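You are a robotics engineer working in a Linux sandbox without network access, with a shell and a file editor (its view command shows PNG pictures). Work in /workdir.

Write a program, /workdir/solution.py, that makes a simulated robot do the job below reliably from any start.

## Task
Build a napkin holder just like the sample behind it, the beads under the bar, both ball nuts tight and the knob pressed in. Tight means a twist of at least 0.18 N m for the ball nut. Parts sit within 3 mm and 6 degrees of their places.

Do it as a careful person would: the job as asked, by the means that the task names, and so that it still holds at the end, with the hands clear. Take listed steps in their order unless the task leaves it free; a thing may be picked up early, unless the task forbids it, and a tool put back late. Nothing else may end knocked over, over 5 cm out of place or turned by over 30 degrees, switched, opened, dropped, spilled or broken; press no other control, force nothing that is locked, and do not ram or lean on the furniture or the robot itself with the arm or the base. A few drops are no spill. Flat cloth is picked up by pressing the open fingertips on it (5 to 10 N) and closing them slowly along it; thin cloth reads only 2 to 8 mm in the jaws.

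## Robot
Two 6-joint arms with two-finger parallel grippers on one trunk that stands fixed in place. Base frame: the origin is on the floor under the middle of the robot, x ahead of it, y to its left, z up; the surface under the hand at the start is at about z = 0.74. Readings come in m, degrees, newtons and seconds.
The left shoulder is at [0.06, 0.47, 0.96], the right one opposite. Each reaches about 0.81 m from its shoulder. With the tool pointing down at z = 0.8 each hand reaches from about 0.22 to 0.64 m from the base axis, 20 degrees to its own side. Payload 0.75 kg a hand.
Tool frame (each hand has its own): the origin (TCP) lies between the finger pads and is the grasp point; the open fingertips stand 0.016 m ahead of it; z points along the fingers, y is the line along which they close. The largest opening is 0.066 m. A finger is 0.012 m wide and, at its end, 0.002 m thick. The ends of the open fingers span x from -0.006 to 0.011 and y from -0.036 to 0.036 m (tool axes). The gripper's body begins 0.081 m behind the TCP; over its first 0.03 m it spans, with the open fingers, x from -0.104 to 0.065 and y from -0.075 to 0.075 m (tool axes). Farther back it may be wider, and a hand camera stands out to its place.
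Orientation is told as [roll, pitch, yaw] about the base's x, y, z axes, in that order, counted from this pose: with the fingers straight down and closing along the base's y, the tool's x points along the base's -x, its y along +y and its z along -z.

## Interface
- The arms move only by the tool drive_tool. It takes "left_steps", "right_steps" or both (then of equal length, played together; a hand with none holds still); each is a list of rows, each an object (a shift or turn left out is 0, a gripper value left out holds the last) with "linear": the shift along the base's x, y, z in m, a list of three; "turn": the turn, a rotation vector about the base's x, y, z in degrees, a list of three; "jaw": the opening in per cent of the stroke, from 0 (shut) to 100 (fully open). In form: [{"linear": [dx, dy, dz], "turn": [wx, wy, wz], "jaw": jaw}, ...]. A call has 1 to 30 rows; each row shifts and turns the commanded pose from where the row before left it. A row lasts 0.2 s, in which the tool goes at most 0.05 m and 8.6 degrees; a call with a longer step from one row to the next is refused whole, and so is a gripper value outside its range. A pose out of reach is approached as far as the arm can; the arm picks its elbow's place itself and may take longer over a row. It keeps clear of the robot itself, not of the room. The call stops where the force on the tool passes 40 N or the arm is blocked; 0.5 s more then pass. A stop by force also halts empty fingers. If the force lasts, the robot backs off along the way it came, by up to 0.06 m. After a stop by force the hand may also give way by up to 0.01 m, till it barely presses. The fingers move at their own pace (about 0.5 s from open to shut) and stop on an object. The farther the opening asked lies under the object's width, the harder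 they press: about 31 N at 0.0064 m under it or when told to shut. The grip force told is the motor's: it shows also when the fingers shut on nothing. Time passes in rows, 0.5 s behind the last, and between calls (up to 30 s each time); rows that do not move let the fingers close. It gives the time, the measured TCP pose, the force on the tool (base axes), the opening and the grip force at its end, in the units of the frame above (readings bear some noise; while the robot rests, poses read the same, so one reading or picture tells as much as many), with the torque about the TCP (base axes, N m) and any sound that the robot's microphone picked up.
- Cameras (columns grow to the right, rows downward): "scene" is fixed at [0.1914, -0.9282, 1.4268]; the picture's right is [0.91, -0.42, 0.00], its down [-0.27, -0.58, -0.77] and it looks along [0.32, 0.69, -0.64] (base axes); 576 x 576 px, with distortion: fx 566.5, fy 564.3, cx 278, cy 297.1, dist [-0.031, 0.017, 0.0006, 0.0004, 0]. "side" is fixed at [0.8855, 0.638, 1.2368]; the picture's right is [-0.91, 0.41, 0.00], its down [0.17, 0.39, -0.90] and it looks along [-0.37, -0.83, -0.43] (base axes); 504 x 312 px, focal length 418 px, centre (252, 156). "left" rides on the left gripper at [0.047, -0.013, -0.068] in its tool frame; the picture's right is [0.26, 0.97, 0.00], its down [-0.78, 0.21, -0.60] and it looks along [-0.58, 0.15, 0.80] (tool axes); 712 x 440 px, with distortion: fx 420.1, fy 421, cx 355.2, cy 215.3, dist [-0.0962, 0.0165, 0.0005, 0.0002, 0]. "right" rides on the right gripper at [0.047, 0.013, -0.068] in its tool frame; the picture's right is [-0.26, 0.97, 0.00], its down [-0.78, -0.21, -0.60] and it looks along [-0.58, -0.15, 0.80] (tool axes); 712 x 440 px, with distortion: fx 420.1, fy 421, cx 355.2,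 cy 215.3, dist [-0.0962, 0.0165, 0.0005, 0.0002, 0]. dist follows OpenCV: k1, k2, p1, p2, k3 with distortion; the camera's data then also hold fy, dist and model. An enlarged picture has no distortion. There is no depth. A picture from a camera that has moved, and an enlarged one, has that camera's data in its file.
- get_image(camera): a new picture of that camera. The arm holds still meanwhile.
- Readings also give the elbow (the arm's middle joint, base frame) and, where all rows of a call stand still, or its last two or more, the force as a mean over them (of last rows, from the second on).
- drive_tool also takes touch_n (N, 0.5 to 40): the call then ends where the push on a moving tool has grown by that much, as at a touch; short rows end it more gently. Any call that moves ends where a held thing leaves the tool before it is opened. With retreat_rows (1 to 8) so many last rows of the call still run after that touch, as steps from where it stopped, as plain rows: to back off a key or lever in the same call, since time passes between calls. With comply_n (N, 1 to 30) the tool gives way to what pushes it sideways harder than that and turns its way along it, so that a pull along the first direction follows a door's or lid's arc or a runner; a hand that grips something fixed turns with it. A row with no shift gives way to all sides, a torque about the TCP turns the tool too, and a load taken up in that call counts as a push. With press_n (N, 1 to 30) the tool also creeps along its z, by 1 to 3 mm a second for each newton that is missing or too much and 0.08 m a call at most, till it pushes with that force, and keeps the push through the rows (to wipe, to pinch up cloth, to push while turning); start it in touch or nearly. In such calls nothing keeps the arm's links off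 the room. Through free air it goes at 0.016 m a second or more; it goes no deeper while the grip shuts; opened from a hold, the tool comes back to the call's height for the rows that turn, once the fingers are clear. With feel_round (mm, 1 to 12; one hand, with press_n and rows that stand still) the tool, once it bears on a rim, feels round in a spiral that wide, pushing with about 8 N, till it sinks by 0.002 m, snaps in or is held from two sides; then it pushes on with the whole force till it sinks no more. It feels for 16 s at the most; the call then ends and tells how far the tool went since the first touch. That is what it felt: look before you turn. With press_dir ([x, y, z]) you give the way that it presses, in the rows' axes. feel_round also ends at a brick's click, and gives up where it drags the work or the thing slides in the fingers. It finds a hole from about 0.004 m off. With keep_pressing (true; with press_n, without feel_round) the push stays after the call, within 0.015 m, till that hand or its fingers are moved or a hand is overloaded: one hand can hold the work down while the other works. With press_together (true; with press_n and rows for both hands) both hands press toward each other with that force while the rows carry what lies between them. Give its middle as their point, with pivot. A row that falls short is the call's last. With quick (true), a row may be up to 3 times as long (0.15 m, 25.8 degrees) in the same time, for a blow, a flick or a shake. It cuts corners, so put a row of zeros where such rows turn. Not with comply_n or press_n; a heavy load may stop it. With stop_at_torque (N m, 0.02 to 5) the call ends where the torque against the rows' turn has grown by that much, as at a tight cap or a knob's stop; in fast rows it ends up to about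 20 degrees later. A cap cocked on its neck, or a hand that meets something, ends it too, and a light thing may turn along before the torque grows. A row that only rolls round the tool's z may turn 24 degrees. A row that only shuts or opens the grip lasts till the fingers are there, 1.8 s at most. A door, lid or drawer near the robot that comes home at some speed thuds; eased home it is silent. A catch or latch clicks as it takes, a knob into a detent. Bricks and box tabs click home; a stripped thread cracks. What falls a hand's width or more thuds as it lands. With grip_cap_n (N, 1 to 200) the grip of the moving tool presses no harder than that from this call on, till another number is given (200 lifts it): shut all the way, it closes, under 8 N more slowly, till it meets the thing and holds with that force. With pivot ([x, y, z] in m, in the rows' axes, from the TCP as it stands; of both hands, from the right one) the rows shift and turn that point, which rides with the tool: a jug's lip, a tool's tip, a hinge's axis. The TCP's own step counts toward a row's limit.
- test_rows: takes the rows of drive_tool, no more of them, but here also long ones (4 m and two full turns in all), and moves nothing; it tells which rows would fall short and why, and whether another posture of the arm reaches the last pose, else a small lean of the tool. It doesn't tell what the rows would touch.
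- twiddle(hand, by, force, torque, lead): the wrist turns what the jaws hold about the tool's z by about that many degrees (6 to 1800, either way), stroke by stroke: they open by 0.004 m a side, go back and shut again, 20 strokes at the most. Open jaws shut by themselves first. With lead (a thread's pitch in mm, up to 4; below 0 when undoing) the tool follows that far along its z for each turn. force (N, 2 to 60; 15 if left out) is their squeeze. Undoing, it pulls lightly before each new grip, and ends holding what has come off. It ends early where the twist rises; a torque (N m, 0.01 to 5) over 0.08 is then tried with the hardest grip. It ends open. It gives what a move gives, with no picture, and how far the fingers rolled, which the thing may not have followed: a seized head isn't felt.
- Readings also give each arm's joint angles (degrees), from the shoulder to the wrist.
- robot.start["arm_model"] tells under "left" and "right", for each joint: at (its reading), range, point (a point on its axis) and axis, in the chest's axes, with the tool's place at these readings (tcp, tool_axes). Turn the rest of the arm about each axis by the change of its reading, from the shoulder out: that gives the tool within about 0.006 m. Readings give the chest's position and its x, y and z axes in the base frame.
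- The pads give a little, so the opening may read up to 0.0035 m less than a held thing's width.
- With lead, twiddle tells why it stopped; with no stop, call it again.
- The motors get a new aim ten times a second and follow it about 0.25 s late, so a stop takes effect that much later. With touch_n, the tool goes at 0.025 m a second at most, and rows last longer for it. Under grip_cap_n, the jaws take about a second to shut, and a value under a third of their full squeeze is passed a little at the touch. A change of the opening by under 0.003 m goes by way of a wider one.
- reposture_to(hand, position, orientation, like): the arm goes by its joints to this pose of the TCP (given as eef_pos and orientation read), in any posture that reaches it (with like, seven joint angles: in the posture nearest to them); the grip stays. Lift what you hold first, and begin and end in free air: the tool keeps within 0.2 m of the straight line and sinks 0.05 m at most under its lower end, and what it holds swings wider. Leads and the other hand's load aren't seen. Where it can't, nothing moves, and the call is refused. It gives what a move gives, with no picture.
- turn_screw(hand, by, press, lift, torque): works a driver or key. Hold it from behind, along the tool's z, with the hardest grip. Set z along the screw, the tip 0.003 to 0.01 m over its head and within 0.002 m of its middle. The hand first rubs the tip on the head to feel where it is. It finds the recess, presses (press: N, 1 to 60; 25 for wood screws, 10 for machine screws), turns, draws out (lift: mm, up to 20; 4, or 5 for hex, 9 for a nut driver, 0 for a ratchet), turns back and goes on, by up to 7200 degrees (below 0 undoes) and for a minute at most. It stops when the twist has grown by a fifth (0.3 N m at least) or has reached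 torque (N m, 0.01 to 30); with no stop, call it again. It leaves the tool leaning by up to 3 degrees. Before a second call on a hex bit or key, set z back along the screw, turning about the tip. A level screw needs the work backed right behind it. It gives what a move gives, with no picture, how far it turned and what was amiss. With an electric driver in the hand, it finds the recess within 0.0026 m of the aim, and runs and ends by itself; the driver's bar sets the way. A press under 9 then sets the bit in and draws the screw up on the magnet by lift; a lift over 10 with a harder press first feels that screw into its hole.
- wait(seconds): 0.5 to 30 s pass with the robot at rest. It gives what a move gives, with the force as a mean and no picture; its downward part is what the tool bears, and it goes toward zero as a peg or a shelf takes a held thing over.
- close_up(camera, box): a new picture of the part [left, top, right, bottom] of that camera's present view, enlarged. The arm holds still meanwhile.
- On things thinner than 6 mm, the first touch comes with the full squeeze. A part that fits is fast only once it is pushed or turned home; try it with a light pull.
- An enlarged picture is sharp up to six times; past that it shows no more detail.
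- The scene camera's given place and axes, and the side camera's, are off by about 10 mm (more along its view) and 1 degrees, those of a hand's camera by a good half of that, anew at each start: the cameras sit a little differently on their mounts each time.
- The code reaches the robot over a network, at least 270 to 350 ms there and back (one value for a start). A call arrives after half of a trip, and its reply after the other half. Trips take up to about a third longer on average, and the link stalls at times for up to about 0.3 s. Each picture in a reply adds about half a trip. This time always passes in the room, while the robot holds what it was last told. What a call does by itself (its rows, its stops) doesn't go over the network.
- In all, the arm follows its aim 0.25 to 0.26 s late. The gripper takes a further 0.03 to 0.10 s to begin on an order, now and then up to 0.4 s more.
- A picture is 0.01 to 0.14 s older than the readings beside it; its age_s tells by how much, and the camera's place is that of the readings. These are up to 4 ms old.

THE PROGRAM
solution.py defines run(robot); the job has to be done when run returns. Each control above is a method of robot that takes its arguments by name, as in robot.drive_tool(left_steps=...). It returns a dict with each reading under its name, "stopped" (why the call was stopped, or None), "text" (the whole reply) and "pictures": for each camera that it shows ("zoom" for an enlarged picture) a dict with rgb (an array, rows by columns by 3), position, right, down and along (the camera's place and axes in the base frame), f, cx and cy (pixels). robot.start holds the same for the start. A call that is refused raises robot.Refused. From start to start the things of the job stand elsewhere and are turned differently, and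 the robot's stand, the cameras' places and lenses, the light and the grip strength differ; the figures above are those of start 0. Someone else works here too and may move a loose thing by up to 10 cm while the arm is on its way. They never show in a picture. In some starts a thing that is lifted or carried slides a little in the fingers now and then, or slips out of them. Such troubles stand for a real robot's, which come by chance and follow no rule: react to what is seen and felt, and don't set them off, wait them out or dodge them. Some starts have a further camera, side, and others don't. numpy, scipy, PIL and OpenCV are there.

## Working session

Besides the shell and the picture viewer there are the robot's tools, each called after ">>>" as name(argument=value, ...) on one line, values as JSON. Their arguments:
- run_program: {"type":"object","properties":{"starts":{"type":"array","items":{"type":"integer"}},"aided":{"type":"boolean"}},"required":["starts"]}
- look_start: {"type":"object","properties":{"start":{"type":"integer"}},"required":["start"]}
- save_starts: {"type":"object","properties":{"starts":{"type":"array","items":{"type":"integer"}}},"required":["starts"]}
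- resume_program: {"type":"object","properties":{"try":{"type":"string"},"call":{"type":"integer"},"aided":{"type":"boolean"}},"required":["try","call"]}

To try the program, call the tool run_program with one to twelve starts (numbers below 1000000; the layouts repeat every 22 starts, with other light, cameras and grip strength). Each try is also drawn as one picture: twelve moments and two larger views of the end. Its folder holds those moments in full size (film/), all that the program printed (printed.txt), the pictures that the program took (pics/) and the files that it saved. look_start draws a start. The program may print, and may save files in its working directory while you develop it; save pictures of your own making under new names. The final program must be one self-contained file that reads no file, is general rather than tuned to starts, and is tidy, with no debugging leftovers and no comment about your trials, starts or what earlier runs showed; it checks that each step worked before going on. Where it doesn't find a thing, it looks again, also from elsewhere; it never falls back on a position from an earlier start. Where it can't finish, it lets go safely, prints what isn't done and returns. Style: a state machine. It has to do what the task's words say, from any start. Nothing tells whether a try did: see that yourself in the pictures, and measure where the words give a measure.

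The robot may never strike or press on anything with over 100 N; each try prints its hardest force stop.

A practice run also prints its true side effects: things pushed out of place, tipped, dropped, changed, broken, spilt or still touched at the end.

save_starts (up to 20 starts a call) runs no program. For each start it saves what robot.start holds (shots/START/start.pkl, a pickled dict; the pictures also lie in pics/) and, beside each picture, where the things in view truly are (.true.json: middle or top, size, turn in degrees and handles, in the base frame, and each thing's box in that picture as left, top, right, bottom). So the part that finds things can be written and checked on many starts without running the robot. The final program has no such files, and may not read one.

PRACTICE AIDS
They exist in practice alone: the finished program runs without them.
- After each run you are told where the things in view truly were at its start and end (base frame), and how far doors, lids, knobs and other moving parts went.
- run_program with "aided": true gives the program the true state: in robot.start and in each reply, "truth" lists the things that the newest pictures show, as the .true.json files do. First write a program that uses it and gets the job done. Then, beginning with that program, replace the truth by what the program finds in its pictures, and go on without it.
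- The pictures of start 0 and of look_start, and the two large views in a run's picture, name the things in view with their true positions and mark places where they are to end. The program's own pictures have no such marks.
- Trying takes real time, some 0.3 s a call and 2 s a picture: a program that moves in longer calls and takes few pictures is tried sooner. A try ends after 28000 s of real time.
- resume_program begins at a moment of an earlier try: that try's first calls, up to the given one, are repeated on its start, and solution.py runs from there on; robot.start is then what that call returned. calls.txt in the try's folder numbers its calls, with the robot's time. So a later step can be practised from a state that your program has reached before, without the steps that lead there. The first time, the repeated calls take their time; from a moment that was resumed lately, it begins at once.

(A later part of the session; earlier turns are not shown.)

>>> run_program(starts=[2202,2203,2205,2207,2208,2209,2212,2214,2215,2217,2219,2213])

```text
start 2202: the program ran to its end; ended at 1314 s after 661 calls; force stops 0; side effects: none; picture: runs/028_start2202/film.png
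truly, at the start (base frame, m): holder base middle [0.468, -0.145, 0.796], turned 71.0 degrees; teal bead middle [0.371, 0.196, 0.762], turned -86.0 degrees; teal bead middle [0.392, 0.13, 0.762], turned -69.0 degrees; teal weight bar middle [0.635, -0.401, 0.762], turned 29.0 degrees; name plate middle [0.591, 0.126, 0.774], turned -86.0 degrees; dark spindle middle [0.515, 0.206, 0.786], turned -86.0 degrees; dark spindle middle [0.526, 0.038, 0.786], turned -86.0 degrees; dark spindle middle [0.449, 0.145, 0.786], turned -86.0 degrees; dark spindle middle [0.453, 0.089, 0.786], turned -86.0 degrees; pale spindle middle [0.519, 0.15, 0.786], turned -86.0 degrees; pale spindle middle [0.522, 0.094, 0.786], turned -86.0 degrees; pale spindle middle [0.446, 0.201, 0.786], turned -86.0 degrees; pale spindle middle [0.456, 0.033, 0.786], turned -86.0 degrees; top rail middle [0.375, -0.605, 0.746], turned -163.0 degrees; top rail middle [0.457, -0.404, 0.762], turned -89.0 degrees; brass collar middle [0.607, 0.008, 0.76], turned 141.0 degrees
truly, at the end (base frame, m): holder base middle [0.442, -0.15, 0.796], turned 83.0 degrees; teal bead middle [0.432, -0.228, 0.766], turned -122.0 degrees; teal bead middle [0.453, -0.07, 0.766], turned -136.0 degrees; teal weight bar middle [0.442, -0.149, 0.778], turned -97.0 degrees; name plate middle [0.511, -0.159, 0.778], turned -97.0 degrees; dark spindle middle [0.512, -0.078, 0.79], turned -37.0 degrees; dark spindle middle [0.373, -0.221, 0.79], turned -157.0 degrees; dark spindle middle [0.393, -0.062, 0.79], turned -67.0 degrees; dark spindle middle [0.491, -0.237, 0.79], turned -4.0 degrees; pale spindle middle [0.402, -0.225, 0.79], turned -173.0 degrees; pale spindle middle [0.422, -0.066, 0.79], turned -67.0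 degrees; pale spindle middle [0.483, -0.074, 0.79], turned -172.0 degrees; pale spindle middle [0.462, -0.233, 0.79], turned -142.0 degrees; top rail middle [0.452, -0.071, 0.826], turned 173.0 degrees; top rail middle [0.431, -0.229, 0.826], turned 173.0 degrees; brass collar middle [0.607, 0.009, 0.76], turned 141.0 degrees
the fingers did not close on the rail
a collar is not where it was
Not done: collar, ball nut, ball nut, knob

start 2203: the program ran to its end; ended at 1902 s after 966 calls; force stops 0; side effects: none; picture: runs/028_start2203/film.png
truly, at the start (base frame, m): holder base middle [0.495, -0.128, 0.796], turned 0.0 degrees; teal bead middle [0.425, 0.211, 0.762], turned 100.0 degrees; teal bead middle [0.411, 0.139, 0.762], turned -91.0 degrees; teal weight bar middle [0.584, -0.45, 0.762], turned -98.0 degrees; name plate middle [0.625, 0.106, 0.774], turned -91.0 degrees; dark spindle middle [0.557, 0.192, 0.786], turned -91.0 degrees; dark spindle middle [0.553, 0.024, 0.786], turned -91.0 degrees; dark spindle middle [0.486, 0.137, 0.786], turned -91.0 degrees; dark spindle middle [0.484, 0.081, 0.786], turned -91.0 degrees; pale spindle middle [0.555, 0.136, 0.786], turned -91.0 degrees; pale spindle middle [0.554, 0.08, 0.786], turned -91.0 degrees; pale spindle middle [0.487, 0.193, 0.786], turned -91.0 degrees; pale spindle middle [0.483, 0.025, 0.786], turned -91.0 degrees; top rail middle [0.431, -0.357, 0.762], turned 82.0 degrees; top rail middle [0.325, -0.382, 0.746], turned 82.0 degrees; brass collar middle [0.552, -0.016, 0.748], turned -180.0 degrees
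truly, at the end (base frame, m): holder base middle [0.424, -0.163, 0.796], turned -13.0 degrees; teal bead middle [0.502, -0.181, 0.766], turned 43.0 degrees; teal weight bar middle [0.423, -0.163, 0.778], turned 167.0 degrees; name plate middle [0.408, -0.23, 0.778], turned -13.0 degrees; dark spindle middle [0.36, -0.086, 0.79], turned -102.0 degrees; dark spindle middle [0.333, -0.203, 0.79], turned -178.0 degrees; dark spindle middle [0.516, -0.123, 0.79], turned -166.0 degrees; dark spindle middle [0.489, -0.24, 0.79], turned -27.0 degrees; pale spindle middle [0.354, -0.114, 0.79], turned -118.0 degrees; pale spindle middle [0.509, -0.151, 0.79], turned -118.0 degrees; pale spindle middle [0.495, -0.212, 0.79], turned -87.0 degrees; pale spindle middle [0.339, -0.174, 0.79], turned 122.0 degrees; top rail middle [0.502, -0.181, 0.826], turned 77.0 degrees; top rail middle [0.346, -0.144, 0.826], turned 77.0 degrees; brass collar middle [0.346, -0.144, 0.836], turned -58.0 degrees; brass knob middle [0.423, -0.163, 0.792], turned -68.0 degrees

start 2205: the program ran to its end; ended at 2285 s after 1172 calls; force stops 0; side effects: none; picture: runs/028_start2205/film.png
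truly, at the start (base frame, m): holder base middle [0.5, -0.107, 0.796], turned -74.0 degrees; teal bead middle [0.365, 0.233, 0.762], turned -85.0 degrees; teal bead middle [0.37, 0.177, 0.762], turned -85.0 degrees; teal weight bar middle [0.675, -0.38, 0.746], turned 89.0 degrees; name plate middle [0.587, 0.169, 0.774], turned -85.0 degrees; dark spindle middle [0.509, 0.246, 0.786], turned -85.0 degrees; dark spindle middle [0.524, 0.079, 0.786], turned -85.0 degrees; dark spindle middle [0.445, 0.184, 0.786], turned -85.0 degrees; dark spindle middle [0.45, 0.128, 0.786], turned -85.0 degrees; pale spindle middle [0.514, 0.191, 0.786], turned -85.0 degrees; pale spindle middle [0.519, 0.135, 0.786], turned -85.0 degrees; pale spindle middle [0.44, 0.24, 0.786], turned -85.0 degrees; pale spindle middle [0.455, 0.073, 0.786], turned -85.0 degrees; top rail middle [0.512, -0.323, 0.762], turned 174.0 degrees; top rail middle [0.475, -0.53, 0.746], turned 5.0 degrees; brass collar middle [0.363, -0.149, 0.744], turned 115.0 degrees
truly, at the end (base frame, m): holder base middle [0.459, -0.121, 0.796], turned -59.0 degrees; teal bead middle [0.501, -0.189, 0.766], turned -171.0 degrees; teal bead middle [0.418, -0.053, 0.766], turned -162.0 degrees; teal weight bar middle [0.459, -0.122, 0.778], turned 121.0 degrees; name plate middle [0.4, -0.158, 0.778], turned -59.0 degrees; dark spindle middle [0.552, -0.158, 0.79], turned -103.0 degrees; dark spindle middle [0.45, -0.22, 0.79], turned -6.0 degrees; dark spindle middle [0.469, -0.022, 0.79], turned -163.0 degrees; dark spindle middle [0.367, -0.084, 0.79], turned -133.0 degrees; pale spindle middle [0.527, -0.173, 0.79], turned -158.0 degrees; pale spindle middle [0.445, -0.037, 0.79], turned 167.0 degrees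; pale spindle middle [0.391, -0.069, 0.79], turned -164.0 degrees; pale spindle middle [0.474, -0.205, 0.79], turned -103.0 degrees; top rail middle [0.418, -0.054, 0.826], turned -149.0 degrees; top rail middle [0.501, -0.189, 0.826], turned 31.0 degrees; brass collar middle [0.418, -0.053, 0.836], turned 76.0 degrees
the bar slipped out of the fingers
the fingers did not get down beside the dark spindle
the fingers did not get down beside the dark spindle
a collar is not where it was
a collar is not where it was
a collar is not where it was

start 2207: the program ran to its end; ended at 1693 s after 824 calls; force stops 0; side effects: none; picture: runs/028_start2207/film.png
truly, at the start (base frame, m): holder base middle [0.39, -0.135, 0.796], turned -156.0 degrees; teal bead middle [0.351, 0.183, 0.762], turned -76.0 degrees; teal bead middle [0.344, 0.148, 0.762], turned -87.0 degrees; teal weight bar middle [0.581, -0.421, 0.762], turned -98.0 degrees; name plate middle [0.561, 0.13, 0.774], turned -87.0 degrees; dark spindle middle [0.486, 0.211, 0.786], turned -87.0 degrees; dark spindle middle [0.495, 0.043, 0.786], turned -87.0 degrees; dark spindle middle [0.419, 0.151, 0.786], turned -87.0 degrees; dark spindle middle [0.422, 0.095, 0.786], turned -87.0 degrees; pale spindle middle [0.489, 0.155, 0.786], turned -87.0 degrees; pale spindle middle [0.492, 0.099, 0.786], turned -87.0 degrees; pale spindle middle [0.417, 0.207, 0.786], turned -87.0 degrees; pale spindle middle [0.425, 0.039, 0.786], turned -87.0 degrees; top rail middle [0.639, -0.497, 0.746], turned 80.0 degrees; top rail middle [0.413, -0.551, 0.746], turned -11.0 degrees; brass collar middle [0.305, 0.085, 0.76], turned 96.0 degrees
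truly, at the end (base frame, m): holder base middle [0.387, -0.136, 0.796], turned -161.0 degrees; teal bead middle [0.311, -0.161, 0.766], turned -58.0 degrees; teal bead middle [0.462, -0.11, 0.766], turned -26.0 degrees; teal weight bar middle [0.386, -0.136, 0.778], turned -162.0 degrees; name plate middle [0.365, -0.07, 0.778], turned -161.0 degrees; dark spindle middle [0.292, -0.104, 0.79], turned -135.0 degrees; dark spindle middle [0.482, -0.167, 0.79], turned -89.0 degrees; dark spindle middle [0.443, -0.053, 0.79], turned -146.0 degrees; dark spindle middle [0.33, -0.218, 0.79], turned -27.0 degrees; pale spindle middle [0.472, -0.14, 0.79], turned -117.0 degrees; pale spindle middle [0.301, -0.132, 0.79], turned -144.0 degrees; pale spindle middle [0.453, -0.081, 0.79], turned -148.0 degrees; pale spindle middle [0.321, -0.191, 0.79], turned 154.0 degrees; top rail middle [0.311, -0.161, 0.826], turned 109.0 degrees; top rail middle [0.462, -0.11, 0.826], turned 109.0 degrees; brass collar middle [0.463, -0.11, 0.836], turned -4.0 degrees

start 2208: the program ran to its end; ended at 1448 s after 712 calls; force stops 0; side effects: none; picture: runs/028_start2208/film.png
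truly, at the start (base frame, m): holder base middle [0.554, 0.019, 0.796], turned -89.0 degrees; teal bead middle [0.429, 0.346, 0.762], turned -86.0 degrees; teal bead middle [0.439, 0.275, 0.762], turned 15.0 degrees; teal weight bar middle [0.637, -0.253, 0.762], turned -78.0 degrees; name plate middle [0.65, 0.277, 0.774], turned -86.0 degrees; dark spindle middle [0.574, 0.356, 0.786], turned -86.0 degrees; dark spindle middle [0.586, 0.189, 0.786], turned -86.0 degrees; dark spindle middle [0.508, 0.295, 0.786], turned -86.0 degrees; dark spindle middle [0.512, 0.239, 0.786], turned -86.0 degrees; pale spindle middle [0.578, 0.3, 0.786], turned -86.0 degrees; pale spindle middle [0.582, 0.244, 0.786], turned -86.0 degrees; pale spindle middle [0.504, 0.351, 0.786], turned -86.0 degrees; pale spindle middle [0.516, 0.184, 0.786], turned -86.0 degrees; top rail middle [0.711, -0.242, 0.746], turned 88.0 degrees; top rail middle [0.54, -0.275, 0.762], turned 7.0 degrees; brass collar middle [0.699, 0.371, 0.744], turned 21.0 degrees
truly, at the end (base frame, m): holder base middle [0.458, -0.012, 0.796], turned -74.0 degrees; teal bead middle [0.48, -0.089, 0.766], turned -147.0 degrees; teal bead middle [0.435, 0.065, 0.766], turned 14.0 degrees; teal weight bar middle [0.457, -0.013, 0.778], turned -74.0 degrees; name plate middle [0.39, -0.031, 0.778], turned -74.0 degrees; dark spindle middle [0.422, -0.105, 0.79], turned -45.0 degrees; dark spindle middle [0.494, 0.081, 0.79], turned -73.0 degrees; dark spindle middle [0.378, 0.048, 0.79], turned -59.0 degrees; dark spindle middle [0.537, -0.073, 0.79], turned -45.0 degrees; pale spindle middle [0.406, 0.056, 0.79], turned -74.0 degrees; pale spindle middle [0.45, -0.098, 0.79], turned -59.0 degrees; pale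 spindle middle [0.509, -0.08, 0.79], turned -89.0 degrees; pale spindle middle [0.465, 0.074, 0.79], turned -29.0 degrees; top rail middle [0.719, -0.408, 0.746], turned 91.0 degrees; top rail middle [0.48, -0.089, 0.826], turned 16.0 degrees; brass collar middle [0.699, 0.371, 0.744], turned 21.0 degrees
Not done: rail, collar, collar, ball nut, ball nut, knob

start 2209: the program ran to its end; ended at 104 s after 51 calls; force stops 0; side effects: none; picture: runs/028_start2209/film.png
truly, at the start (base frame, m): holder base middle [0.545, -0.062, 0.796], turned 175.0 degrees; teal bead middle [0.37, 0.256, 0.762], turned -92.0 degrees; teal bead middle [0.368, 0.2, 0.762], turned -92.0 degrees; teal weight bar middle [0.618, -0.401, 0.762], turned 100.0 degrees; name plate middle [0.581, 0.163, 0.774], turned -92.0 degrees; dark spindle middle [0.515, 0.25, 0.786], turned -92.0 degrees; dark spindle middle [0.508, 0.082, 0.786], turned -92.0 degrees; dark spindle middle [0.443, 0.197, 0.786], turned -92.0 degrees; dark spindle middle [0.44, 0.141, 0.786], turned -92.0 degrees; pale spindle middle [0.513, 0.194, 0.786], turned -92.0 degrees; pale spindle middle [0.51, 0.138, 0.786], turned -92.0 degrees; pale spindle middle [0.445, 0.253, 0.786], turned -92.0 degrees; pale spindle middle [0.438, 0.085, 0.786], turned -92.0 degrees; top rail middle [0.538, -0.513, 0.762], turned 109.0 degrees; top rail middle [0.541, -0.25, 0.758], turned -87.0 degrees; brass collar middle [0.331, 0.002, 0.744], turned 162.0 degrees
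truly, at the end (base frame, m): holder base middle [0.545, -0.062, 0.796], turned 175.0 degrees; teal bead middle [0.37, 0.256, 0.762], turned -92.0 degrees; teal bead middle [0.368, 0.2, 0.762], turned -92.0 degrees; teal weight bar middle [0.618, -0.401, 0.762], turned 100.0 degrees; name plate middle [0.581, 0.163, 0.774], turned -92.0 degrees; dark spindle middle [0.515, 0.25, 0.786], turned -92.0 degrees; dark spindle middle [0.508, 0.082, 0.786], turned -92.0 degrees; dark spindle middle [0.443, 0.197, 0.786], turned -92.0 degrees; dark spindle middle [0.44, 0.141, 0.786], turned -92.0 degrees; pale spindle middle [0.513, 0.194, 0.786], turned -92.0 degrees; pale spindle middle [0.51, 0.138, 0.786], turned -92.0 degrees; pale spindle middle [0.445, 0.253, 0.786], turned -92.0 degrees; pale spindle middle [0.438, 0.085, 0.786], turned -92.0 degrees; top rail middle [0.538, -0.513, 0.762], turned 109.0 degrees; top rail middle [0.408, -0.123, 0.746], turned -109.0 degrees; brass collar middle [0.331, 0.002, 0.744], turned 162.0 degrees
the rail cannot be put there as it is held
Not done: bead, bead, bar, dark spindle, pale spindle, pale spindle, dark spindle, dark spindle, pale spindle, pale spindle, dark spindle, name plate, rail, rail, collar, collar, ball nut, ball nut, knob

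start 2212: the program ran to its end; ended at 1426 s after 735 calls; force stops 0; side effects: none; picture: runs/028_start2212/film.png
truly, at the start (base frame, m): holder base middle [0.459, -0.047, 0.796], turned 80.0 degrees; teal bead middle [0.47, 0.294, 0.762], turned -92.0 degrees; teal bead middle [0.469, 0.238, 0.762], turned -92.0 degrees; teal weight bar middle [0.709, -0.337, 0.76], turned -9.0 degrees; name plate middle [0.683, 0.203, 0.774], turned -92.0 degrees; dark spindle middle [0.615, 0.289, 0.786], turned -92.0 degrees; dark spindle middle [0.61, 0.121, 0.786], turned -92.0 degrees; dark spindle middle [0.544, 0.236, 0.786], turned -92.0 degrees; dark spindle middle [0.542, 0.18, 0.786], turned -92.0 degrees; pale spindle middle [0.613, 0.233, 0.786], turned -92.0 degrees; pale spindle middle [0.612, 0.177, 0.786], turned -92.0 degrees; pale spindle middle [0.545, 0.292, 0.786], turned -92.0 degrees; pale spindle middle [0.54, 0.124, 0.786], turned -92.0 degrees; top rail middle [0.562, -0.468, 0.761], turned 91.0 degrees; top rail middle [0.498, -0.395, 0.762], turned 79.0 degrees; brass collar middle [0.599, 0.358, 0.744], turned -73.0 degrees
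truly, at the end (base frame, m): holder base middle [0.438, -0.014, 0.796], turned 87.0 degrees; teal bead middle [0.435, -0.094, 0.766], turned -63.0 degrees; teal bead middle [0.442, 0.066, 0.766], turned -111.0 degrees; teal weight bar middle [0.439, -0.014, 0.778], turned 87.0 degrees; name plate middle [0.508, -0.018, 0.778], turned -93.0 degrees; dark spindle middle [0.375, -0.091, 0.79], turned -137.0 degrees; dark spindle middle [0.502, 0.063, 0.79], turned -154.0 degrees; dark spindle middle [0.382, 0.069, 0.79], turned -48.0 degrees; dark spindle middle [0.494, -0.097, 0.79], turned -18.0 degrees; pale spindle middle [0.473, 0.065, 0.79], turned -78.0 degrees; pale spindle middle [0.404, -0.093, 0.79], turned -138.0 degrees; pale spindle middle [0.465, -0.095, 0.79], turned -122.0 degrees; pale spindle middle [0.411, 0.067, 0.79], turned -62.0 degrees; top rail middle [0.434, -0.095, 0.826], turned 177.0 degrees; top rail middle [0.546, -0.435, 0.762], turned 0.0 degrees; brass collar middle [0.599, 0.358, 0.744], turned -73.0 degrees
the name plate cannot be put there as it is held
the rail does not go over the spindles
Not done: rail, collar, collar, ball nut, ball nut, knob

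start 2214: the program ran to its end; ended at 1647 s after 864 calls; force stops 0; side effects: none; picture: runs/028_start2214/film.png
truly, at the start (base frame, m): holder base middle [0.436, -0.099, 0.796], turned -82.0 degrees; teal bead middle [0.338, 0.274, 0.762], turned 70.0 degrees; teal bead middle [0.32, 0.186, 0.762], turned 31.0 degrees; teal weight bar middle [0.561, -0.427, 0.762], turned -94.0 degrees; name plate middle [0.536, 0.16, 0.774], turned -94.0 degrees; dark spindle middle [0.473, 0.25, 0.786], turned -94.0 degrees; dark spindle middle [0.46, 0.082, 0.786], turned -94.0 degrees; dark spindle middle [0.399, 0.199, 0.786], turned -94.0 degrees; dark spindle middle [0.395, 0.143, 0.786], turned -94.0 degrees; pale spindle middle [0.469, 0.194, 0.786], turned -94.0 degrees; pale spindle middle [0.464, 0.138, 0.786], turned -94.0 degrees; pale spindle middle [0.403, 0.255, 0.786], turned -94.0 degrees; pale spindle middle [0.39, 0.087, 0.786], turned -94.0 degrees; top rail middle [0.414, -0.255, 0.746], turned -178.0 degrees; top rail middle [0.449, -0.477, 0.762], turned -77.0 degrees; brass collar middle [0.262, 0.011, 0.744], turned 126.0 degrees
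truly, at the end (base frame, m): holder base middle [0.423, -0.115, 0.796], turned -73.0 degrees; teal bead middle [0.447, -0.191, 0.766], turned 99.0 degrees; teal bead middle [0.399, -0.038, 0.766], turned 79.0 degrees; teal weight bar middle [0.423, -0.114, 0.778], turned -73.0 degrees; name plate middle [0.356, -0.135, 0.778], turned -73.0 degrees; dark spindle middle [0.342, -0.056, 0.79], turned -134.0 degrees; dark spindle middle [0.39, -0.209, 0.79], turned 1.0 degrees; dark spindle middle [0.457, -0.02, 0.79], turned -87.0 degrees; dark spindle middle [0.504, -0.173, 0.79], turned -45.0 degrees; pale spindle middle [0.37, -0.047, 0.79], turned -86.0 degrees; pale spindle middle [0.476, -0.182, 0.79], turned 169.0 degrees; pale spindle middle [0.429, -0.029, 0.79], turned -56.0 degrees; pale spindle middle [0.417, -0.2, 0.79], turned -133.0 degrees; top rail middle [0.446, -0.191, 0.826], turned 17.0 degrees; top rail middle [0.399, -0.038, 0.826], turned 18.0 degrees; brass collar middle [0.399, -0.038, 0.836], turned 129.0 degrees
a bead is not where it was
a collar is not where it was
a collar is not where it was
a collar is not where it was

start 2215: the program ran to its end; ended at 1656 s after 836 calls; force stops 0; side effects: none; picture: runs/028_start2215/film.png
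truly, at the start (base frame, m): holder base middle [0.402, -0.067, 0.796], turned -104.0 degrees; teal bead middle [0.359, 0.279, 0.762], turned -90.0 degrees; teal bead middle [0.359, 0.223, 0.762], turned -90.0 degrees; teal weight bar middle [0.525, -0.354, 0.762], turned -92.0 degrees; name plate middle [0.574, 0.195, 0.774], turned -90.0 degrees; dark spindle middle [0.504, 0.279, 0.786], turned -90.0 degrees; dark spindle middle [0.505, 0.111, 0.786], turned -90.0 degrees; dark spindle middle [0.434, 0.223, 0.786], turned -90.0 degrees; dark spindle middle [0.434, 0.167, 0.786], turned -90.0 degrees; pale spindle middle [0.504, 0.223, 0.786], turned -90.0 degrees; pale spindle middle [0.504, 0.167, 0.786], turned -90.0 degrees; pale spindle middle [0.434, 0.279, 0.786], turned -90.0 degrees; pale spindle middle [0.435, 0.111, 0.786], turned -90.0 degrees; top rail middle [0.464, -0.271, 0.762], turned 64.0 degrees; top rail middle [0.564, -0.368, 0.762], turned -93.0 degrees; brass collar middle [0.31, 0.255, 0.748], turned 90.0 degrees
truly, at the end (base frame, m): holder base middle [0.384, -0.095, 0.796], turned -111.0 degrees; teal bead middle [0.414, -0.021, 0.766], turned 173.0 degrees; teal bead middle [0.355, -0.169, 0.766], turned -158.0 degrees; teal weight bar middle [0.383, -0.096, 0.778], turned -112.0 degrees; name plate middle [0.319, -0.07, 0.778], turned -111.0 degrees; dark spindle middle [0.411, -0.192, 0.79], turned -81.0 degrees; dark spindle middle [0.299, -0.148, 0.79], turned 162.0 degrees; dark spindle middle [0.358, 0.001, 0.79], turned -68.0 degrees; dark spindle middle [0.469, -0.043, 0.79], turned -111.0 degrees; pale spindle middle [0.442, -0.032, 0.79], turned -80.0 degrees; pale spindle middle [0.385, -0.01, 0.79], turned -82.0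 degrees; pale spindle middle [0.384, -0.181, 0.79], turned 174.0 degrees; pale spindle middle [0.326, -0.159, 0.79], turned 25.0 degrees; top rail middle [0.413, -0.021, 0.826], turned -22.0 degrees; top rail middle [0.355, -0.17, 0.826], turned 159.0 degrees; brass collar middle [0.355, -0.17, 0.836], turned 36.0 degrees
a bar is not where it was

start 2217: the program ran to its end; ended at 1639 s after 782 calls; force stops 0; side effects: none; picture: runs/028_start2217/film.png
truly, at the start (base frame, m): holder base middle [0.47, -0.078, 0.796], turned 8.0 degrees; teal bead middle [0.324, 0.224, 0.762], turned 121.0 degrees; teal bead middle [0.338, 0.182, 0.762], turned -87.0 degrees; teal weight bar middle [0.57, -0.409, 0.762], turned 101.0 degrees; name plate middle [0.554, 0.164, 0.774], turned -87.0 degrees; dark spindle middle [0.48, 0.245, 0.786], turned -87.0 degrees; dark spindle middle [0.488, 0.077, 0.786], turned -87.0 degrees; dark spindle middle [0.413, 0.186, 0.786], turned -87.0 degrees; dark spindle middle [0.415, 0.13, 0.786], turned -87.0 degrees; pale spindle middle [0.483, 0.189, 0.786], turned -87.0 degrees; pale spindle middle [0.485, 0.133, 0.786], turned -87.0 degrees; pale spindle middle [0.41, 0.242, 0.786], turned -87.0 degrees; pale spindle middle [0.418, 0.074, 0.786], turned -87.0 degrees; top rail middle [0.332, -0.222, 0.746], turned 163.0 degrees; top rail middle [0.427, -0.376, 0.762], turned 168.0 degrees; brass collar middle [0.278, 0.055, 0.744], turned -157.0 degrees
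truly, at the end (base frame, m): holder base middle [0.411, -0.112, 0.796], turned -5.0 degrees; teal bead middle [0.49, -0.118, 0.766], turned 175.0 degrees; teal bead middle [0.331, -0.105, 0.766], turned 155.0 degrees; teal weight bar middle [0.411, -0.112, 0.778], turned 175.0 degrees; name plate middle [0.322, 0.003, 0.754], turned -20.0 degrees; dark spindle middle [0.336, -0.045, 0.79], turned -170.0 degrees; dark spindle middle [0.326, -0.165, 0.79], turned -20.0 degrees; dark spindle middle [0.496, -0.059, 0.79], turned 138.0 degrees; dark spindle middle [0.485, -0.178, 0.79], turned 54.0 degrees; pale spindle middle [0.488, -0.149, 0.79], turned -49.0 degrees; pale spindle middle [0.333, -0.074, 0.79], turned -110.0 degrees; pale spindle middle [0.493, -0.087, 0.79], turned 131.0 degrees; pale spindle middle [0.328, -0.136, 0.79], turned 92.0 degrees; top rail middle [0.332, -0.222, 0.746], turned 163.0 degrees; top rail middle [0.427, -0.376, 0.762], turned 168.0 degrees; brass collar middle [0.278, 0.055, 0.744], turned -157.0 degrees
a rail is not where it was
the dark spindle slipped out of the fingers
a name plate is not where it was
the fingers did not close on the name plate
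a name plate is not where it was
a name plate is not where it was
the fingers did not close on the name plate
a name plate is not where it was
a name plate is not where it was
a name plate is not where it was
a name plate is not where it was
Not done: name plate, rail, rail, collar, collar, ball nut, ball nut, knob

start 2219: the program ran to its end; ended at 1564 s after 801 calls; force stops 0; side effects: none; picture: runs/028_start2219/film.png
truly, at the start (base frame, m): holder base middle [0.525, -0.186, 0.796], turned 61.0 degrees; teal bead middle [0.378, 0.182, 0.762], turned -90.0 degrees; teal bead middle [0.388, 0.115, 0.762], turned -87.0 degrees; teal weight bar middle [0.571, -0.451, 0.762], turned -88.0 degrees; name plate middle [0.593, 0.099, 0.774], turned -90.0 degrees; dark spindle middle [0.523, 0.183, 0.786], turned -90.0 degrees; dark spindle middle [0.524, 0.015, 0.786], turned -90.0 degrees; dark spindle middle [0.453, 0.127, 0.786], turned -90.0 degrees; dark spindle middle [0.454, 0.071, 0.786], turned -90.0 degrees; pale spindle middle [0.523, 0.127, 0.786], turned -90.0 degrees; pale spindle middle [0.524, 0.071, 0.786], turned -90.0 degrees; pale spindle middle [0.453, 0.183, 0.786], turned -90.0 degrees; pale spindle middle [0.454, 0.015, 0.786], turned -90.0 degrees; top rail middle [0.487, -0.531, 0.762], turned -85.0 degrees; top rail middle [0.441, -0.456, 0.762], turned -88.0 degrees; brass collar middle [0.308, 0.016, 0.744], turned -74.0 degrees
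truly, at the end (base frame, m): holder base middle [0.478, -0.203, 0.796], turned 77.0 degrees; teal bead middle [0.46, -0.281, 0.766], turned -85.0 degrees; teal weight bar middle [0.477, -0.203, 0.778], turned -103.0 degrees; name plate middle [0.546, -0.218, 0.778], turned -104.0 degrees; dark spindle middle [0.439, -0.111, 0.79], turned -59.0 degrees; dark spindle middle [0.402, -0.267, 0.79], turned -177.0 degrees; dark spindle middle [0.555, -0.138, 0.79], turned -72.0 degrees; dark spindle middle [0.519, -0.294, 0.79], turned -89.0 degrees; pale spindle middle [0.467, -0.118, 0.79], turned -73.0 degrees; pale spindle middle [0.429, -0.274, 0.79], turned -149.0 degrees; pale spindle middle [0.527, -0.132, 0.79], turned -177.0 degrees; pale spindle middle [0.49, -0.287, 0.79], turned -150.0 degrees; top rail middle [0.497, -0.125, 0.826], turned -13.0 degrees; top rail middle [0.46, -0.281, 0.826], turned 167.0 degrees; brass collar middle [0.497, -0.124, 0.836], turned -57.0 degrees; brass collar middle [0.46, -0.281, 0.836], turned -82.0 degrees

start 2213: the program ran to its end; ended at 1872 s after 1003 calls; force stops 0; side effects: none; picture: runs/028_start2213/film.png
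truly, at the start (base frame, m): holder base middle [0.556, -0.032, 0.796], turned -174.0 degrees; teal bead middle [0.414, 0.318, 0.762], turned 101.0 degrees; teal bead middle [0.405, 0.247, 0.762], turned -95.0 degrees; teal weight bar middle [0.639, -0.322, 0.762], turned -32.0 degrees; name plate middle [0.617, 0.201, 0.774], turned -95.0 degrees; dark spindle middle [0.554, 0.29, 0.786], turned -95.0 degrees; dark spindle middle [0.54, 0.123, 0.786], turned -95.0 degrees; dark spindle middle [0.48, 0.24, 0.786], turned -95.0 degrees; dark spindle middle [0.475, 0.185, 0.786], turned -95.0 degrees; pale spindle middle [0.55, 0.235, 0.786], turned -95.0 degrees; pale spindle middle [0.545, 0.179, 0.786], turned -95.0 degrees; pale spindle middle [0.484, 0.296, 0.786], turned -95.0 degrees; pale spindle middle [0.47, 0.129, 0.786], turned -95.0 degrees; top rail middle [0.473, -0.241, 0.762], turned 91.0 degrees; top rail middle [0.431, -0.463, 0.762], turned -8.0 degrees; brass collar middle [0.325, 0.123, 0.744], turned 19.0 degrees
truly, at the end (base frame, m): holder base middle [0.417, -0.114, 0.796], turned 168.0 degrees; teal bead middle [0.495, -0.13, 0.766], turned 27.0 degrees; teal bead middle [0.339, -0.097, 0.766], turned 165.0 degrees; teal weight bar middle [0.416, -0.114, 0.778], turned -12.0 degrees; name plate middle [0.431, -0.045, 0.778], turned -11.0 degrees; dark spindle middle [0.351, -0.039, 0.79], turned -87.0 degrees; dark spindle middle [0.327, -0.156, 0.79], turned -146.0 degrees; dark spindle middle [0.508, -0.071, 0.79], turned 136.0 degrees; dark spindle middle [0.483, -0.189, 0.79], turned 155.0 degrees; pale spindle middle [0.502, -0.1, 0.79], turned 168.0 degrees; pale spindle middle [0.332, -0.127, 0.79], turned 166.0 degrees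; pale spindle middle [0.489, -0.161, 0.79], turned 3.0 degrees; pale spindle middle [0.345, -0.067, 0.79], turned -161.0 degrees; top rail middle [0.495, -0.13, 0.826], turned 79.0 degrees; top rail middle [0.338, -0.098, 0.826], turned 78.0 degrees; brass collar middle [0.495, -0.13, 0.836], turned 67.0 degrees
a collar is not where it was
a collar is not where it was
a collar is not where it was
a collar is not where it was
a collar is not where it was
a collar is not where it was
a collar is not where it was
the fingers did not close on the collar
the fingers did not close on the collar
the fingers did not close on the collar
the fingers did not close on the collar
the fingers did not close on the collar
the fingers did not close on the collar
a collar is not where it was
Not done: collar, ball nut, ball nut, knob
```

```bash
cd /workdir; cat tools/lg.sh; grep -h WRENCH runs/028_*/out.txt | cut -c1-200; for d in runs/028_*; do echo $d $(grep -E "STATE" $d/out.txt | tail -1) $(grep -c "  !" $d/out.txt); done
```

```text
#!/bin/bash
# lg.sh run first last [extra filter]
awk -v a=$2 -v b=$3 '{n=substr($1,2)+0} n>=a && n<=b' /workdir/runs/$1/out.txt | grep -v "stored\|\] search\|STATE\|${4:-zzzz}" | cut -c1-${W:-150}
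[857] WRENCH 6 0.182 idle 0.061 grip 24.2 [0.05 0.1  0.16 0.14 0.15 0.12 0.17 0.19 0.15 0.21 0.22] [-2.6 -1.9  1.6]
[938] WRENCH 6 0.216 idle 0.067 grip 24.2 [0.1  0.12 0.11 0.21 0.18 0.17 0.18 0.25 0.24] [ 0.3 -2.1  5.7]
[1072] WRENCH 6 0.224 idle 0.064 grip 32.7 [0.15 0.2  0.2  0.17 0.2  0.08 0.24 0.28] [-2.2 -2.6  3.2]
[1146] WRENCH 6 0.212 idle 0.071 grip 32.8 [0.18 0.19 0.2  0.23 0.26] [-1.2 -3.3  1.9]
[701] WRENCH 6 0.197 idle 0.076 grip 31.1 [ 0.09 -0.02  0.07  0.12  0.1   0.14  0.18  0.18  0.14  0.23  0.22] [3.7 1.4 6.7]
[795] WRENCH 6 0.211 idle 0.073 grip 30.9 [0.14 0.15 0.09 0.17 0.17 0.2  0.25 0.2  0.27] [1.4 0.7 1.9]
[756] WRENCH 6 0.231 idle 0.067 grip 33.0 [0.13 0.13 0.16 0.17 0.19 0.22 0.19 0.24 0.28] [-3.2 -5.   1.7]
[834] WRENCH 6 0.239 idle 0.069 grip 33.1 [0.12 0.19 0.21 0.18 0.19 0.26 0.28] [-0.4 -1.4  3.7]
[704] WRENCH 6 0.182 idle 0.076 grip 28.2 [ 0.08  0.16  0.2   0.05  0.14  0.13 -0.07 -0.04  0.05  0.11  0.14  0.21  0.2   0.2 ] [ 0.3 -1.8  1.2]
[809] WRENCH 6 0.180 idle 0.080 grip 27.6 [0.11 0.14 0.18 0.12 0.1  0.11 0.09 0.15 0.2  0.19 0.2  0.22] [-0.4 -1.8  2.6]
[659] WRENCH 6 0.197 idle 0.061 grip 32.5 [0.06 0.09 0.12 0.16 0.13 0.16 0.16 0.18 0.2  0.26] [-0.7 -1.3  1.3]
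[772] WRENCH 6 0.187 idle 0.063 grip 32.8 [0.09 0.19 0.09 0.11 0.04 0.05 0.07 0.11 0.22 0.19 0.24] [-0.2 -1.4  2.7]
runs/028_start2202 [660] STATE leave t=1308 cpu=74 0
runs/028_start2203 [965] STATE leave t=1896 cpu=55 3
runs/028_start2205 [1171] STATE leave t=2279 cpu=70 4
runs/028_start2207 [823] STATE leave t=1687 cpu=37 3
runs/028_start2208 [711] STATE leave t=1443 cpu=70 0
runs/028_start2209 [47] STATE leave t=94 cpu=14 2
runs/028_start2212 [734] STATE leave t=1422 cpu=45 0
runs/028_start2213 [1002] STATE leave t=1867 cpu=81 0
runs/028_start2214 [863] STATE leave t=1640 cpu=48 3
runs/028_start2215 [835] STATE leave t=1650 cpu=44 3
runs/028_start2217 [781] STATE leave t=1632 cpu=143 1
runs/028_start2219 [800] STATE leave t=1558 cpu=38 3
```

```bash
cd /workdir; cat src/j_planner.py
```

```text
# ---------------------------------------------------------------- choosing grasps and routes


def finger_points():
    """Points on the fingers, y counted from the pads: with each its side, and whether it is taken with the fingers open."""
    rows, knots = [], (-62, -34, -28, 16)
    for z in (16, 11, 4, -6, -18, -30, -45, -62):
        back, front, inner, outer = (np.interp(z, knots, values) for values in (
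            (-24, -19, -17.5, -1.9), (26, 24, 17, 8.1), (5, 4.5, 4.2, 0), (36, 33, 21, 1.6)))
        rows += [(x * MM, side * y * MM, z * MM, side, opened) for x in np.linspace(back, front, 3 + (z < -10)) for side in (-1, 1)
                 for y, opened in ((inner, 0), ((inner + outer) / 2, 0.5), (outer, 1))]
    return np.array(rows)


FINGERS = finger_points()
BODY = np.array([(x, y, z) for xs, half, z in (((-35, -17, 0, 17, 35), 75, -81), ((-104, -86, -68, -50), 38, -92),
                                               ((30, 48, 67), 38, -66), ((85,), 38, -105))
                 for x in xs for y in np.linspace(-half, half, half // 9 + 1)]) * MM
RODS = np.array([(-ROD_X, 0, 0), (ROD_X, 0, 0)])
HOLES = np.array([(x, y, 0) for x in (-ROD_X, ROD_X) for y in HOLES_Y])
BASE_AREA = np.array(list(itertools.product(np.linspace(-98, 98, 29), np.linspace(-78, 78, 23), [0]))) * MM
UPRIGHT = np.array([pose(R=R) for R in turns(15)])
POKES = sum((pinch(0, 1.5, tilt) for tilt in (-30, 0, 10, 20, 30, 40, 50)), [])
SHOVES = 10         # how often a part is moved in the hope that it can then be taken
AWKWARD = 9.0       # a take that costs more is better avoided
DETOUR = 4.0        # what it is worth to do without setting a part down on its way


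def spread_out(poses, points):
    """The points as each of a stack of poses places them."""
    return points @ poses[:, :3, :3].transpose(0, 2, 1) + poses[:, None, :3, 3]


def marks_of(seat):
    """Points on the seat's fixture that a hand's camera had better see."""
    return apply(seat.fixture.T, BASE_AREA[::17]) if seat else None


def hand_points(poses, widths, gaps):
    sideways = FINGERS[:, 3] * (np.reshape(widths, (-1, 1)) / 2 + np.reshape(gaps, (-1, 1)) * FINGERS[:, 4])
    return spread_out(poses, FINGERS[:, :3]) + sideways[..., None] * poses[:, None, :3, 1], spread_out(poses, BODY)


def crowding(relief, poses, widths, gaps, tight=False):
    """How little room the hand has at each pose; infinite where it has none, unless it may be a tight fit."""
    fingers, body = hand_points(poses, widths, gaps)
    cost = np.zeros(len(poses))
    for room, weight in zip(relief.rooms(fingers, 0, 1, 2, 3, 7), (20, 8, 3, 1.5, 0.5)):
        cost += np.where(room < -0.0006, weight, 0)
        cost += np.where(room < (-0.0018 if tight else -0.0006), math.inf if weight == 20 else 0, 0)
    for room, weight in zip(relief.rooms(body, 6 if tight else 9, 19), (math.inf, 1)):
        cost += np.where(room < 0.003, weight, 0)
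    return cost


def options(arm, poses, grasps, relief, lift, like=None, marks=None, tight=False):
    """For each grasp that the arm can make on a part at one of these poses, and lift from there: its cost and the tool's pose.

    Poses turned like a given one are preferred, and those from which the camera sees the marks."""
    grasps = list(grasps)
    if not grasps:
        return {}
    tools = poses[None] @ np.array([grasp.T for grasp in grasps])[:, None]
    cost = np.where(tools[..., 2, 2] < -0.3, 1 + tools[..., 2, 2], np.inf)
    for height in (0, lift + 0.018):
        live = np.isfinite(cost)
        cost[live] += arm.strain(shifted(tools[live], UP * height), 4 * DEG * tight)
    if like is not None:
        cost += 3 - (tools[..., :3, :3] * like[:3, :3]).sum((-1, -2))
    live = np.isfinite(cost)
    if marks is not None:
        cost[live] += 8 * np.maximum(0.2 - arm.outlook(shifted(tools[live], UP * lift), marks), 0)
    widths, gaps = np.array([(grasp.width, grasp.gap) for grasp in grasps])[np.nonzero(live)[0]].T
    cost[live] += crowding(relief, tools[live], widths, gaps, tight)
    return {grasp: (cost[i, j], tools[i, j]) for i, (grasp, j) in enumerate(zip(grasps, cost.argmin(1))) if np.isfinite(cost[i, j])}


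class Move:
    """A part to be taken with a grasp, and where it is to go: one of some poses, in a seat or free, for good or for now."""

    def __init__(self, cost, arm, part, grasp, taking):
        self.cost, self.arm, self.part, self.grasp, self.taking = cost, arm, part, grasp, taking
        self.effort = cost
        self.spot = self.seat = self.shift = None
        self.final = False

    def to(self, cost, spot, seat=None, final=False):
        move = copy.copy(self)
        move.cost, move.spot, move.seat, move.final = self.cost + cost, spot, seat, final
        return move


def cheapest(moves):
    return min((move for move in moves if move), key=lambda move: move.cost, default=None)


class Planner:
    """Chooses which arm takes which part in which way, and where the base has to stand for that."""

    def __init__(self, world, arms):
        self.world, self.arms = world, arms

    def distances(self, points):
        return np.stack([np.linalg.norm((points - arm.shoulder)[..., :2], axis=-1) for arm in self.arms])

    def urgency(self, seat):
        """Sorts seats: filled ones first, then those far from the rack for spindles, and for the rest those hardest to reach."""
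        place = seat.T[:3, 3]
        return not seat.part, -(norm(place - self.world.rack.T[:3, 3]) if seat.kind in SPINDLES else self.distances(place).min())

    def takes(self, arm, part, relief, grasps=None, like=None):
        """The best way for the arm to get each plain grasp on the part."""
        if part.arm:
            grasp = Grasp(inv(part.local), part.grasp.width, 0.0, part.grasp.fitting)
            return {grasp: Move(0.0, arm, part, grasp, None)} if part.arm is arm else {}
        found = {}
        for grasp, (cost, T) in options(arm, part.T @ part.kind.alike, grasps or part.kind.grasps, relief, 0.022, like).items():
            plain = grasp.plain
            cost += plain.cost + grasp.cost * (grasp is not plain) + 2 * part.failed.count((arm, plain))
            found[plain] = cheapest([found.get(plain), Move(cost, arm, part, grasp, T)])
        return found

    def all_takes(self, parts):
        """For each arm, the best way to get each plain grasp on any of the parts; and the relief with them all."""
        ground = Relief(self.world.things(*parts))
        lying = [part for part in parts if not part.arm]
        found = {arm: {} for arm in self.arms}
        for part in parts:
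            relief = Relief([other for other in lying if other is not part], ground)
            for arm in self.arms:
                for plain, move in self.takes(arm, part, relief).items():
                    found[arm][plain] = cheapest([found[arm].get(plain), move])
        return found, Relief(lying, ground) if len(parts) > 1 else ground

    def releases(self, kind, spot, seat, topple):
        """The poses in which a part may be let go at a spot: as it is to lie, or aslant, so that it falls over into that."""
        if seat or not topple or kind is PLATE or kind is NUT:
            return spot @ kind.alike
        poses = [spot @ pose(R=rot(axis * angle * DEG)) for axis in np.eye(3)[:1 + kind.round] for angle in (-38, 38)]
        floor = apply(spot, kind.bulk)[:, 2].min()
        return np.vstack([shifted(T, UP * (floor - apply(T, kind.bulk)[:, 2].min())) @ kind.alike for T in poses])

    def puts(self, takes, spot, seat, relief, topple=False):
        """The best of these takes that lets the part go at the spot."""
        if not takes:
            return None
        first = next(iter(takes.values()))
        lift = seat.entries[0] + 0.005 if seat else 0.022
        found = options(first.arm, self.releases(first.part.kind, spot, seat, topple), takes, relief, lift)
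        return cheapest(takes[plain].to(cost + 2 * topple, T @ inv(plain.T), seat) for plain, (cost, T) in found.items())

    def spots(self, kind, arms, near, relief, allowed=None):
        """Free places within these arms' reach where a part can be left, the handiest first, as (pose, seat)."""
        world = self.world
        which = [self.arms.index(arm) for arm in arms]

        def score(points):
            distance = self.distances(points)[which]
            return (np.maximum(distance.max(0) - 0.44, 0) + np.maximum(0.36 - distance.min(0), 0)
                    + 0.1 * np.linalg.norm((points - near)[..., :2], axis=-1))
        if not kind.stands:
            sockets = [seat for seat in world.stores + world.seats if seat.kind in SPINDLES and kind in SPINDLES and not seat.part]
            return [(seat.T, seat) for seat in sorted(sockets, key=lambda seat: score(seat.T[:3, 3]))[:6]]
        points = np.array(list(itertools.product(np.arange(WORK[0][0], 0.7, 0.015), np.arange(WORK[0][1], WORK[1][1], 0.015), [0])))
        points = points[world.beyond(points) < -0.005]
        points[:, 2] = relief.top(points)
        points = points[(points[:, 2] < BASE_Z + MM) & (relief.top(points, 19) < points[:, 2] + MM)]
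        sole = np.array(list(itertools.product(*(np.linspace(a - 0.007, b + 0.007, int((b - a) / 0.009) + 3)
                                                 for a, b in zip(kind.low[:2], kind.high[:2])), [0])))
        found, chosen = [], []
        for point in points[np.argsort(score(points))[:900]]:
            if all(norm(point - other) > 0.028 for other in chosen):
                poses = np.array([pose(point, R) @ kind.rests[0] for R in turns(180 if kind.round else 20, 180)])
                soles = spread_out(poses, sole)
                free = ((np.abs(relief.top(soles, 7) - point[2]) < MM) & (np.abs(relief.top(soles) - point[2]) < MM)).all(1)
                free &= (world.beyond(soles) < 0.01).all(1) & (allowed(soles).all(1) if allowed else True)
                found += [(T, None) for T in poses[free]]
                chosen += [point] * int(free.any())
                if len(chosen) == 10 or len(found) > 40:
                    break
        return found

    def route(self, seat):
        """The next move on the best way to fill a seat: straight into it, or to a place where the part is taken anew."""
        kind = seat.kind
        parts = [part for part in self.world.parts if part.kind is kind and not part.done and part.local is not None]
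        takes, relief = self.all_takes([part for part in parts if part.arm] or
                                       [part for part in parts if norm((part.T - seat.T)[:2, 3]) < 0.012] or parts)
        lift, best, seating = seat.entries[0] + 0.005, None, {}
        fitting = [grasp for grasp in kind.grasps if grasp.fitting and grasp.plain is grasp]
        for arm in self.arms:
            held = [grasp for grasp in takes[arm] if grasp.fitting and grasp not in fitting]
            seating[arm] = options(arm, seat.T @ kind.alike, fitting + held, relief, lift, marks=marks_of(seat))
            best = cheapest([best] + [takes[arm][grasp].to(cost, seat.T, seat, True) for grasp, (cost, _) in seating[arm].items()
                                      if grasp in takes[arm]])
        for first, second in itertools.product(self.arms, repeat=2):
            onward = {grasp: cost + grasp.cost for grasp, (cost, _) in seating[second].items() if grasp in fitting}
            if not takes[first] or not onward:
                continue
            least = DETOUR + cheapest(takes[first].values()).cost + min(onward.values())
            if best and best.cost < least + 1:
                continue
            for spot, socket in self.spots(kind, (first, second), seat.T[:3, 3], relief):
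                again = options(second, spot @ kind.alike, onward, relief, 0.022) if socket is not seat else {}
                if again:
                    rest = DETOUR + min(cost + onward[grasp] for grasp, (cost, _) in again.items())
                    move = self.puts(takes[first], spot, socket, relief)
                    if not move or move.cost > cheapest(takes[first].values()).cost + 5:
                        move = cheapest([move, self.puts(takes[first], spot, socket, relief, True)])
                    best = cheapest([best, move and move.to(rest, move.spot, socket)])
        return best

    def stow(self, part, allowed=None):
        """The best move that leaves a part at a free and handy place."""
        takes, relief = self.all_takes([part])
        return cheapest(self.puts(takes[arm], spot, socket, relief, topple) for arm in self.arms if takes[arm]
                        for spot, socket in self.spots(part.kind, [arm], part.T[:3, 3], relief, allowed)[:12]
                        for topple in (False, True))

    # bringing awkward parts within reach

    def prospect(self, kind, T, relief):
        """What it would cost to take a part that lies at T."""
        ghost = Part(kind)
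        ghost.move(T)
        return min([move.cost for arm in self.arms for move in self.takes(arm, ghost, relief).values()] + [2 * AWKWARD])

    def surroundings(self, part):
        """The relief that will surround a part when its turn comes."""
        world = self.world
        turn = next(i for i, seat in enumerate(world.seats) if seat.kind is part.kind)
        earlier = [seat for seat in world.seats[:turn] if not seat.part]
        relief = Relief(world.things(part, *(other for other in world.parts if not other.done
                                             and any(other.kind is seat.kind for seat in earlier))))
        for seat in earlier:
            relief.add(seat.kind.shape, seat.T)
        return relief

    def stranded(self):
        """The loose parts that could hardly be taken when their turn comes."""
        return [part for part in self.world.things(*self.world.fixtures) if not part.seat and part.shoves < 4
                and self.prospect(part.kind, part.T, self.surroundings(part)) > AWKWARD]

    def drag(self, part):
        """The best way to draw a part to where it can be taken. A ring on its edge is drawn so that it falls flat."""
        world, kind, T = self.world, part.kind, part.T
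        relief, later = Relief(world.things(part)), self.surroundings(part)
        rolls = kind.round and abs(T[2, 2]) < 0.7
        topples, body = rolls and kind.length < 0.02, apply(T, 0.88 * kind.bulk)
        top = T[:3, 3] + UP * (kind.bulk * (np.abs(T[2, :3]) > 0.5) @ T[2, :3]).max()
        touches = np.vstack([pose(top) @ UPRIGHT @ grasp.T for grasp in POKES])
        best = None
        for direction in (heading(a * DEG) for a in range(0, 360, 20)):
            if rolls and abs(direction @ T[:3, 2]) < 0.85:
                continue
            effort = 0.0
            for step in range(4 if topples else 13):
                shift = direction * 0.009 * step
                way = shifted(touches, shift)
                strain = [arm.strain(way) + arm.strain(shifted(way, UP * 0.035)) for arm in self.arms]
                effort = np.maximum(effort, strain + crowding(relief, way, 0.0, 0.0) + 1 + way[:, 2, 2])
                if (np.isinf(effort.min()) or step and relief.rooms(body + shift, 0)[0] < -0.0015
                        or world.beyond(top + shift) > max(world.beyond(top), 0) + 0.03):
                    break
                if step in ((3,) if topples else (2, 4, 6, 9, 12)):
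                    end = relief.lay(kind, pose(top + shift / 2) if topples else shifted(T, shift))
                    hemmed = sum(later.rooms(apply(end, kind.bulk), margin)[0] < -0.002 for margin in (3, 7, 15, 23))
                    far = max(self.distances(end[:3, 3]).min() - 0.55, 0)
                    which, touch = np.unravel_index(effort.argmin(), effort.shape)
                    move = Move(0.5 * effort.min(), self.arms[which], part, None, touches[touch])
                    move.shift = shift
                    best = cheapest([best, move.to(self.prospect(kind, end, later) + hemmed + 20 * far + 15 * norm(shift), end)])
        return best

    # bringing the base within reach

    def unhandiness(self, poses):
        """How badly the arms could work on the base at each of these poses."""
        world = self.world
        rods, holes = self.distances(spread_out(poses, RODS)), self.distances(spread_out(poses, HOLES))
        shared = np.minimum(holes.max(0).min(1), self.distances(np.array([seat.T[:3, 3] for seat in world.stores[:8]])).max(0).min())
        nut_side = self.distances(world.tray.T[:3, 3]).argmin()
        return (150 * np.maximum(rods.min(0) - 0.558, 0).sum(1) + 12 * np.maximum(rods[nut_side] - 0.558, 0).sum(1)
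                + 50 * np.maximum(holes.min(0) - 0.635, 0).sum(1) + 50 * np.maximum(shared - 0.635, 0))

    def pulls(self):
        """The pulls on its rods that best bring the base within reach, each as the rod's index and the base's pose after it."""
        world = self.world
        best = self.unhandiness(world.base.T[None])[0] - 2.0, []
        if best[0] < 0:
            return []
        fixed = Relief(world.fixtures[1:])
        loose = Relief([part for part in world.things(*world.fixtures) if not part.seat and part.T[2, 3] < TABLE_Z + 0.0215])
        rim = BASE_AREA[(np.abs(BASE_AREA[:, :2]) > mm(97, 77)).any(1)][::2]
        steps = np.array([0.015 * heading(a * DEG) for a in range(0, 360, 20)])
        poses, spent, histories = world.base.T[None], np.zeros(1), [[]]
        for _ in range(16):
            parent, rod, step = (index.ravel() for index in np.indices((len(poses), 2, len(steps))))
            lever_arm = np.einsum("nij,nj->ni", poses[parent, :3, :3], RODS[rod])
            grip = poses[parent, :3, 3] + lever_arm + steps[step]
            turn = np.cross(lever_arm, steps[step])[:, 2] / (0.11 ** 2 + ROD_X ** 2)
            new = poses[parent]
            new[:, :3, :3] = Rotation.from_rotvec(np.outer(turn, UP)).as_matrix() @ new[:, :3, :3]
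            new[:, :3, 3] = grip - np.einsum("nij,nj->ni", new[:, :3, :3], RODS[rod])
            outline, far = spread_out(new, rim), self.distances(grip).min(0)
            cost = spent[parent] + 0.06 + 5 * np.maximum(far - 0.66, 0) + 0.15 * (loose.top(outline, 7) > TABLE_Z).any(1)
            cost += [0.5 * bool(histories[p] and histories[p][-1][0] != r) for p, r in zip(parent, rod)]
            for margin, weight in ((3, 5.0), (7, 0.5), (15, 0.1)):
                cost += weight * (fixed.top(outline, margin) > TABLE_Z).any(1)
            cost += np.where((far > 0.73) | (world.beyond(outline).max(1) > 0.025), np.inf, 0)
            total = cost + self.unhandiness(new)
            order = np.argsort(total)[:np.isfinite(total).sum()]
            if not len(order):
                break
            cells = np.round(np.c_[new[order, :2, 3] / 0.008, np.arctan2(new[order, 1, 0], new[order, 0, 0]) / (4 * DEG)])
            order = order[np.sort(np.unique(cells, axis=0, return_index=True)[1])][:150]
            poses, spent, histories = new[order], cost[order], [histories[parent[i]] + [(rod[i], new[i])] for i in order]
            best = min(best, (total[order[0]], histories[0]), key=lambda item: item[0])
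        return best[1]
```

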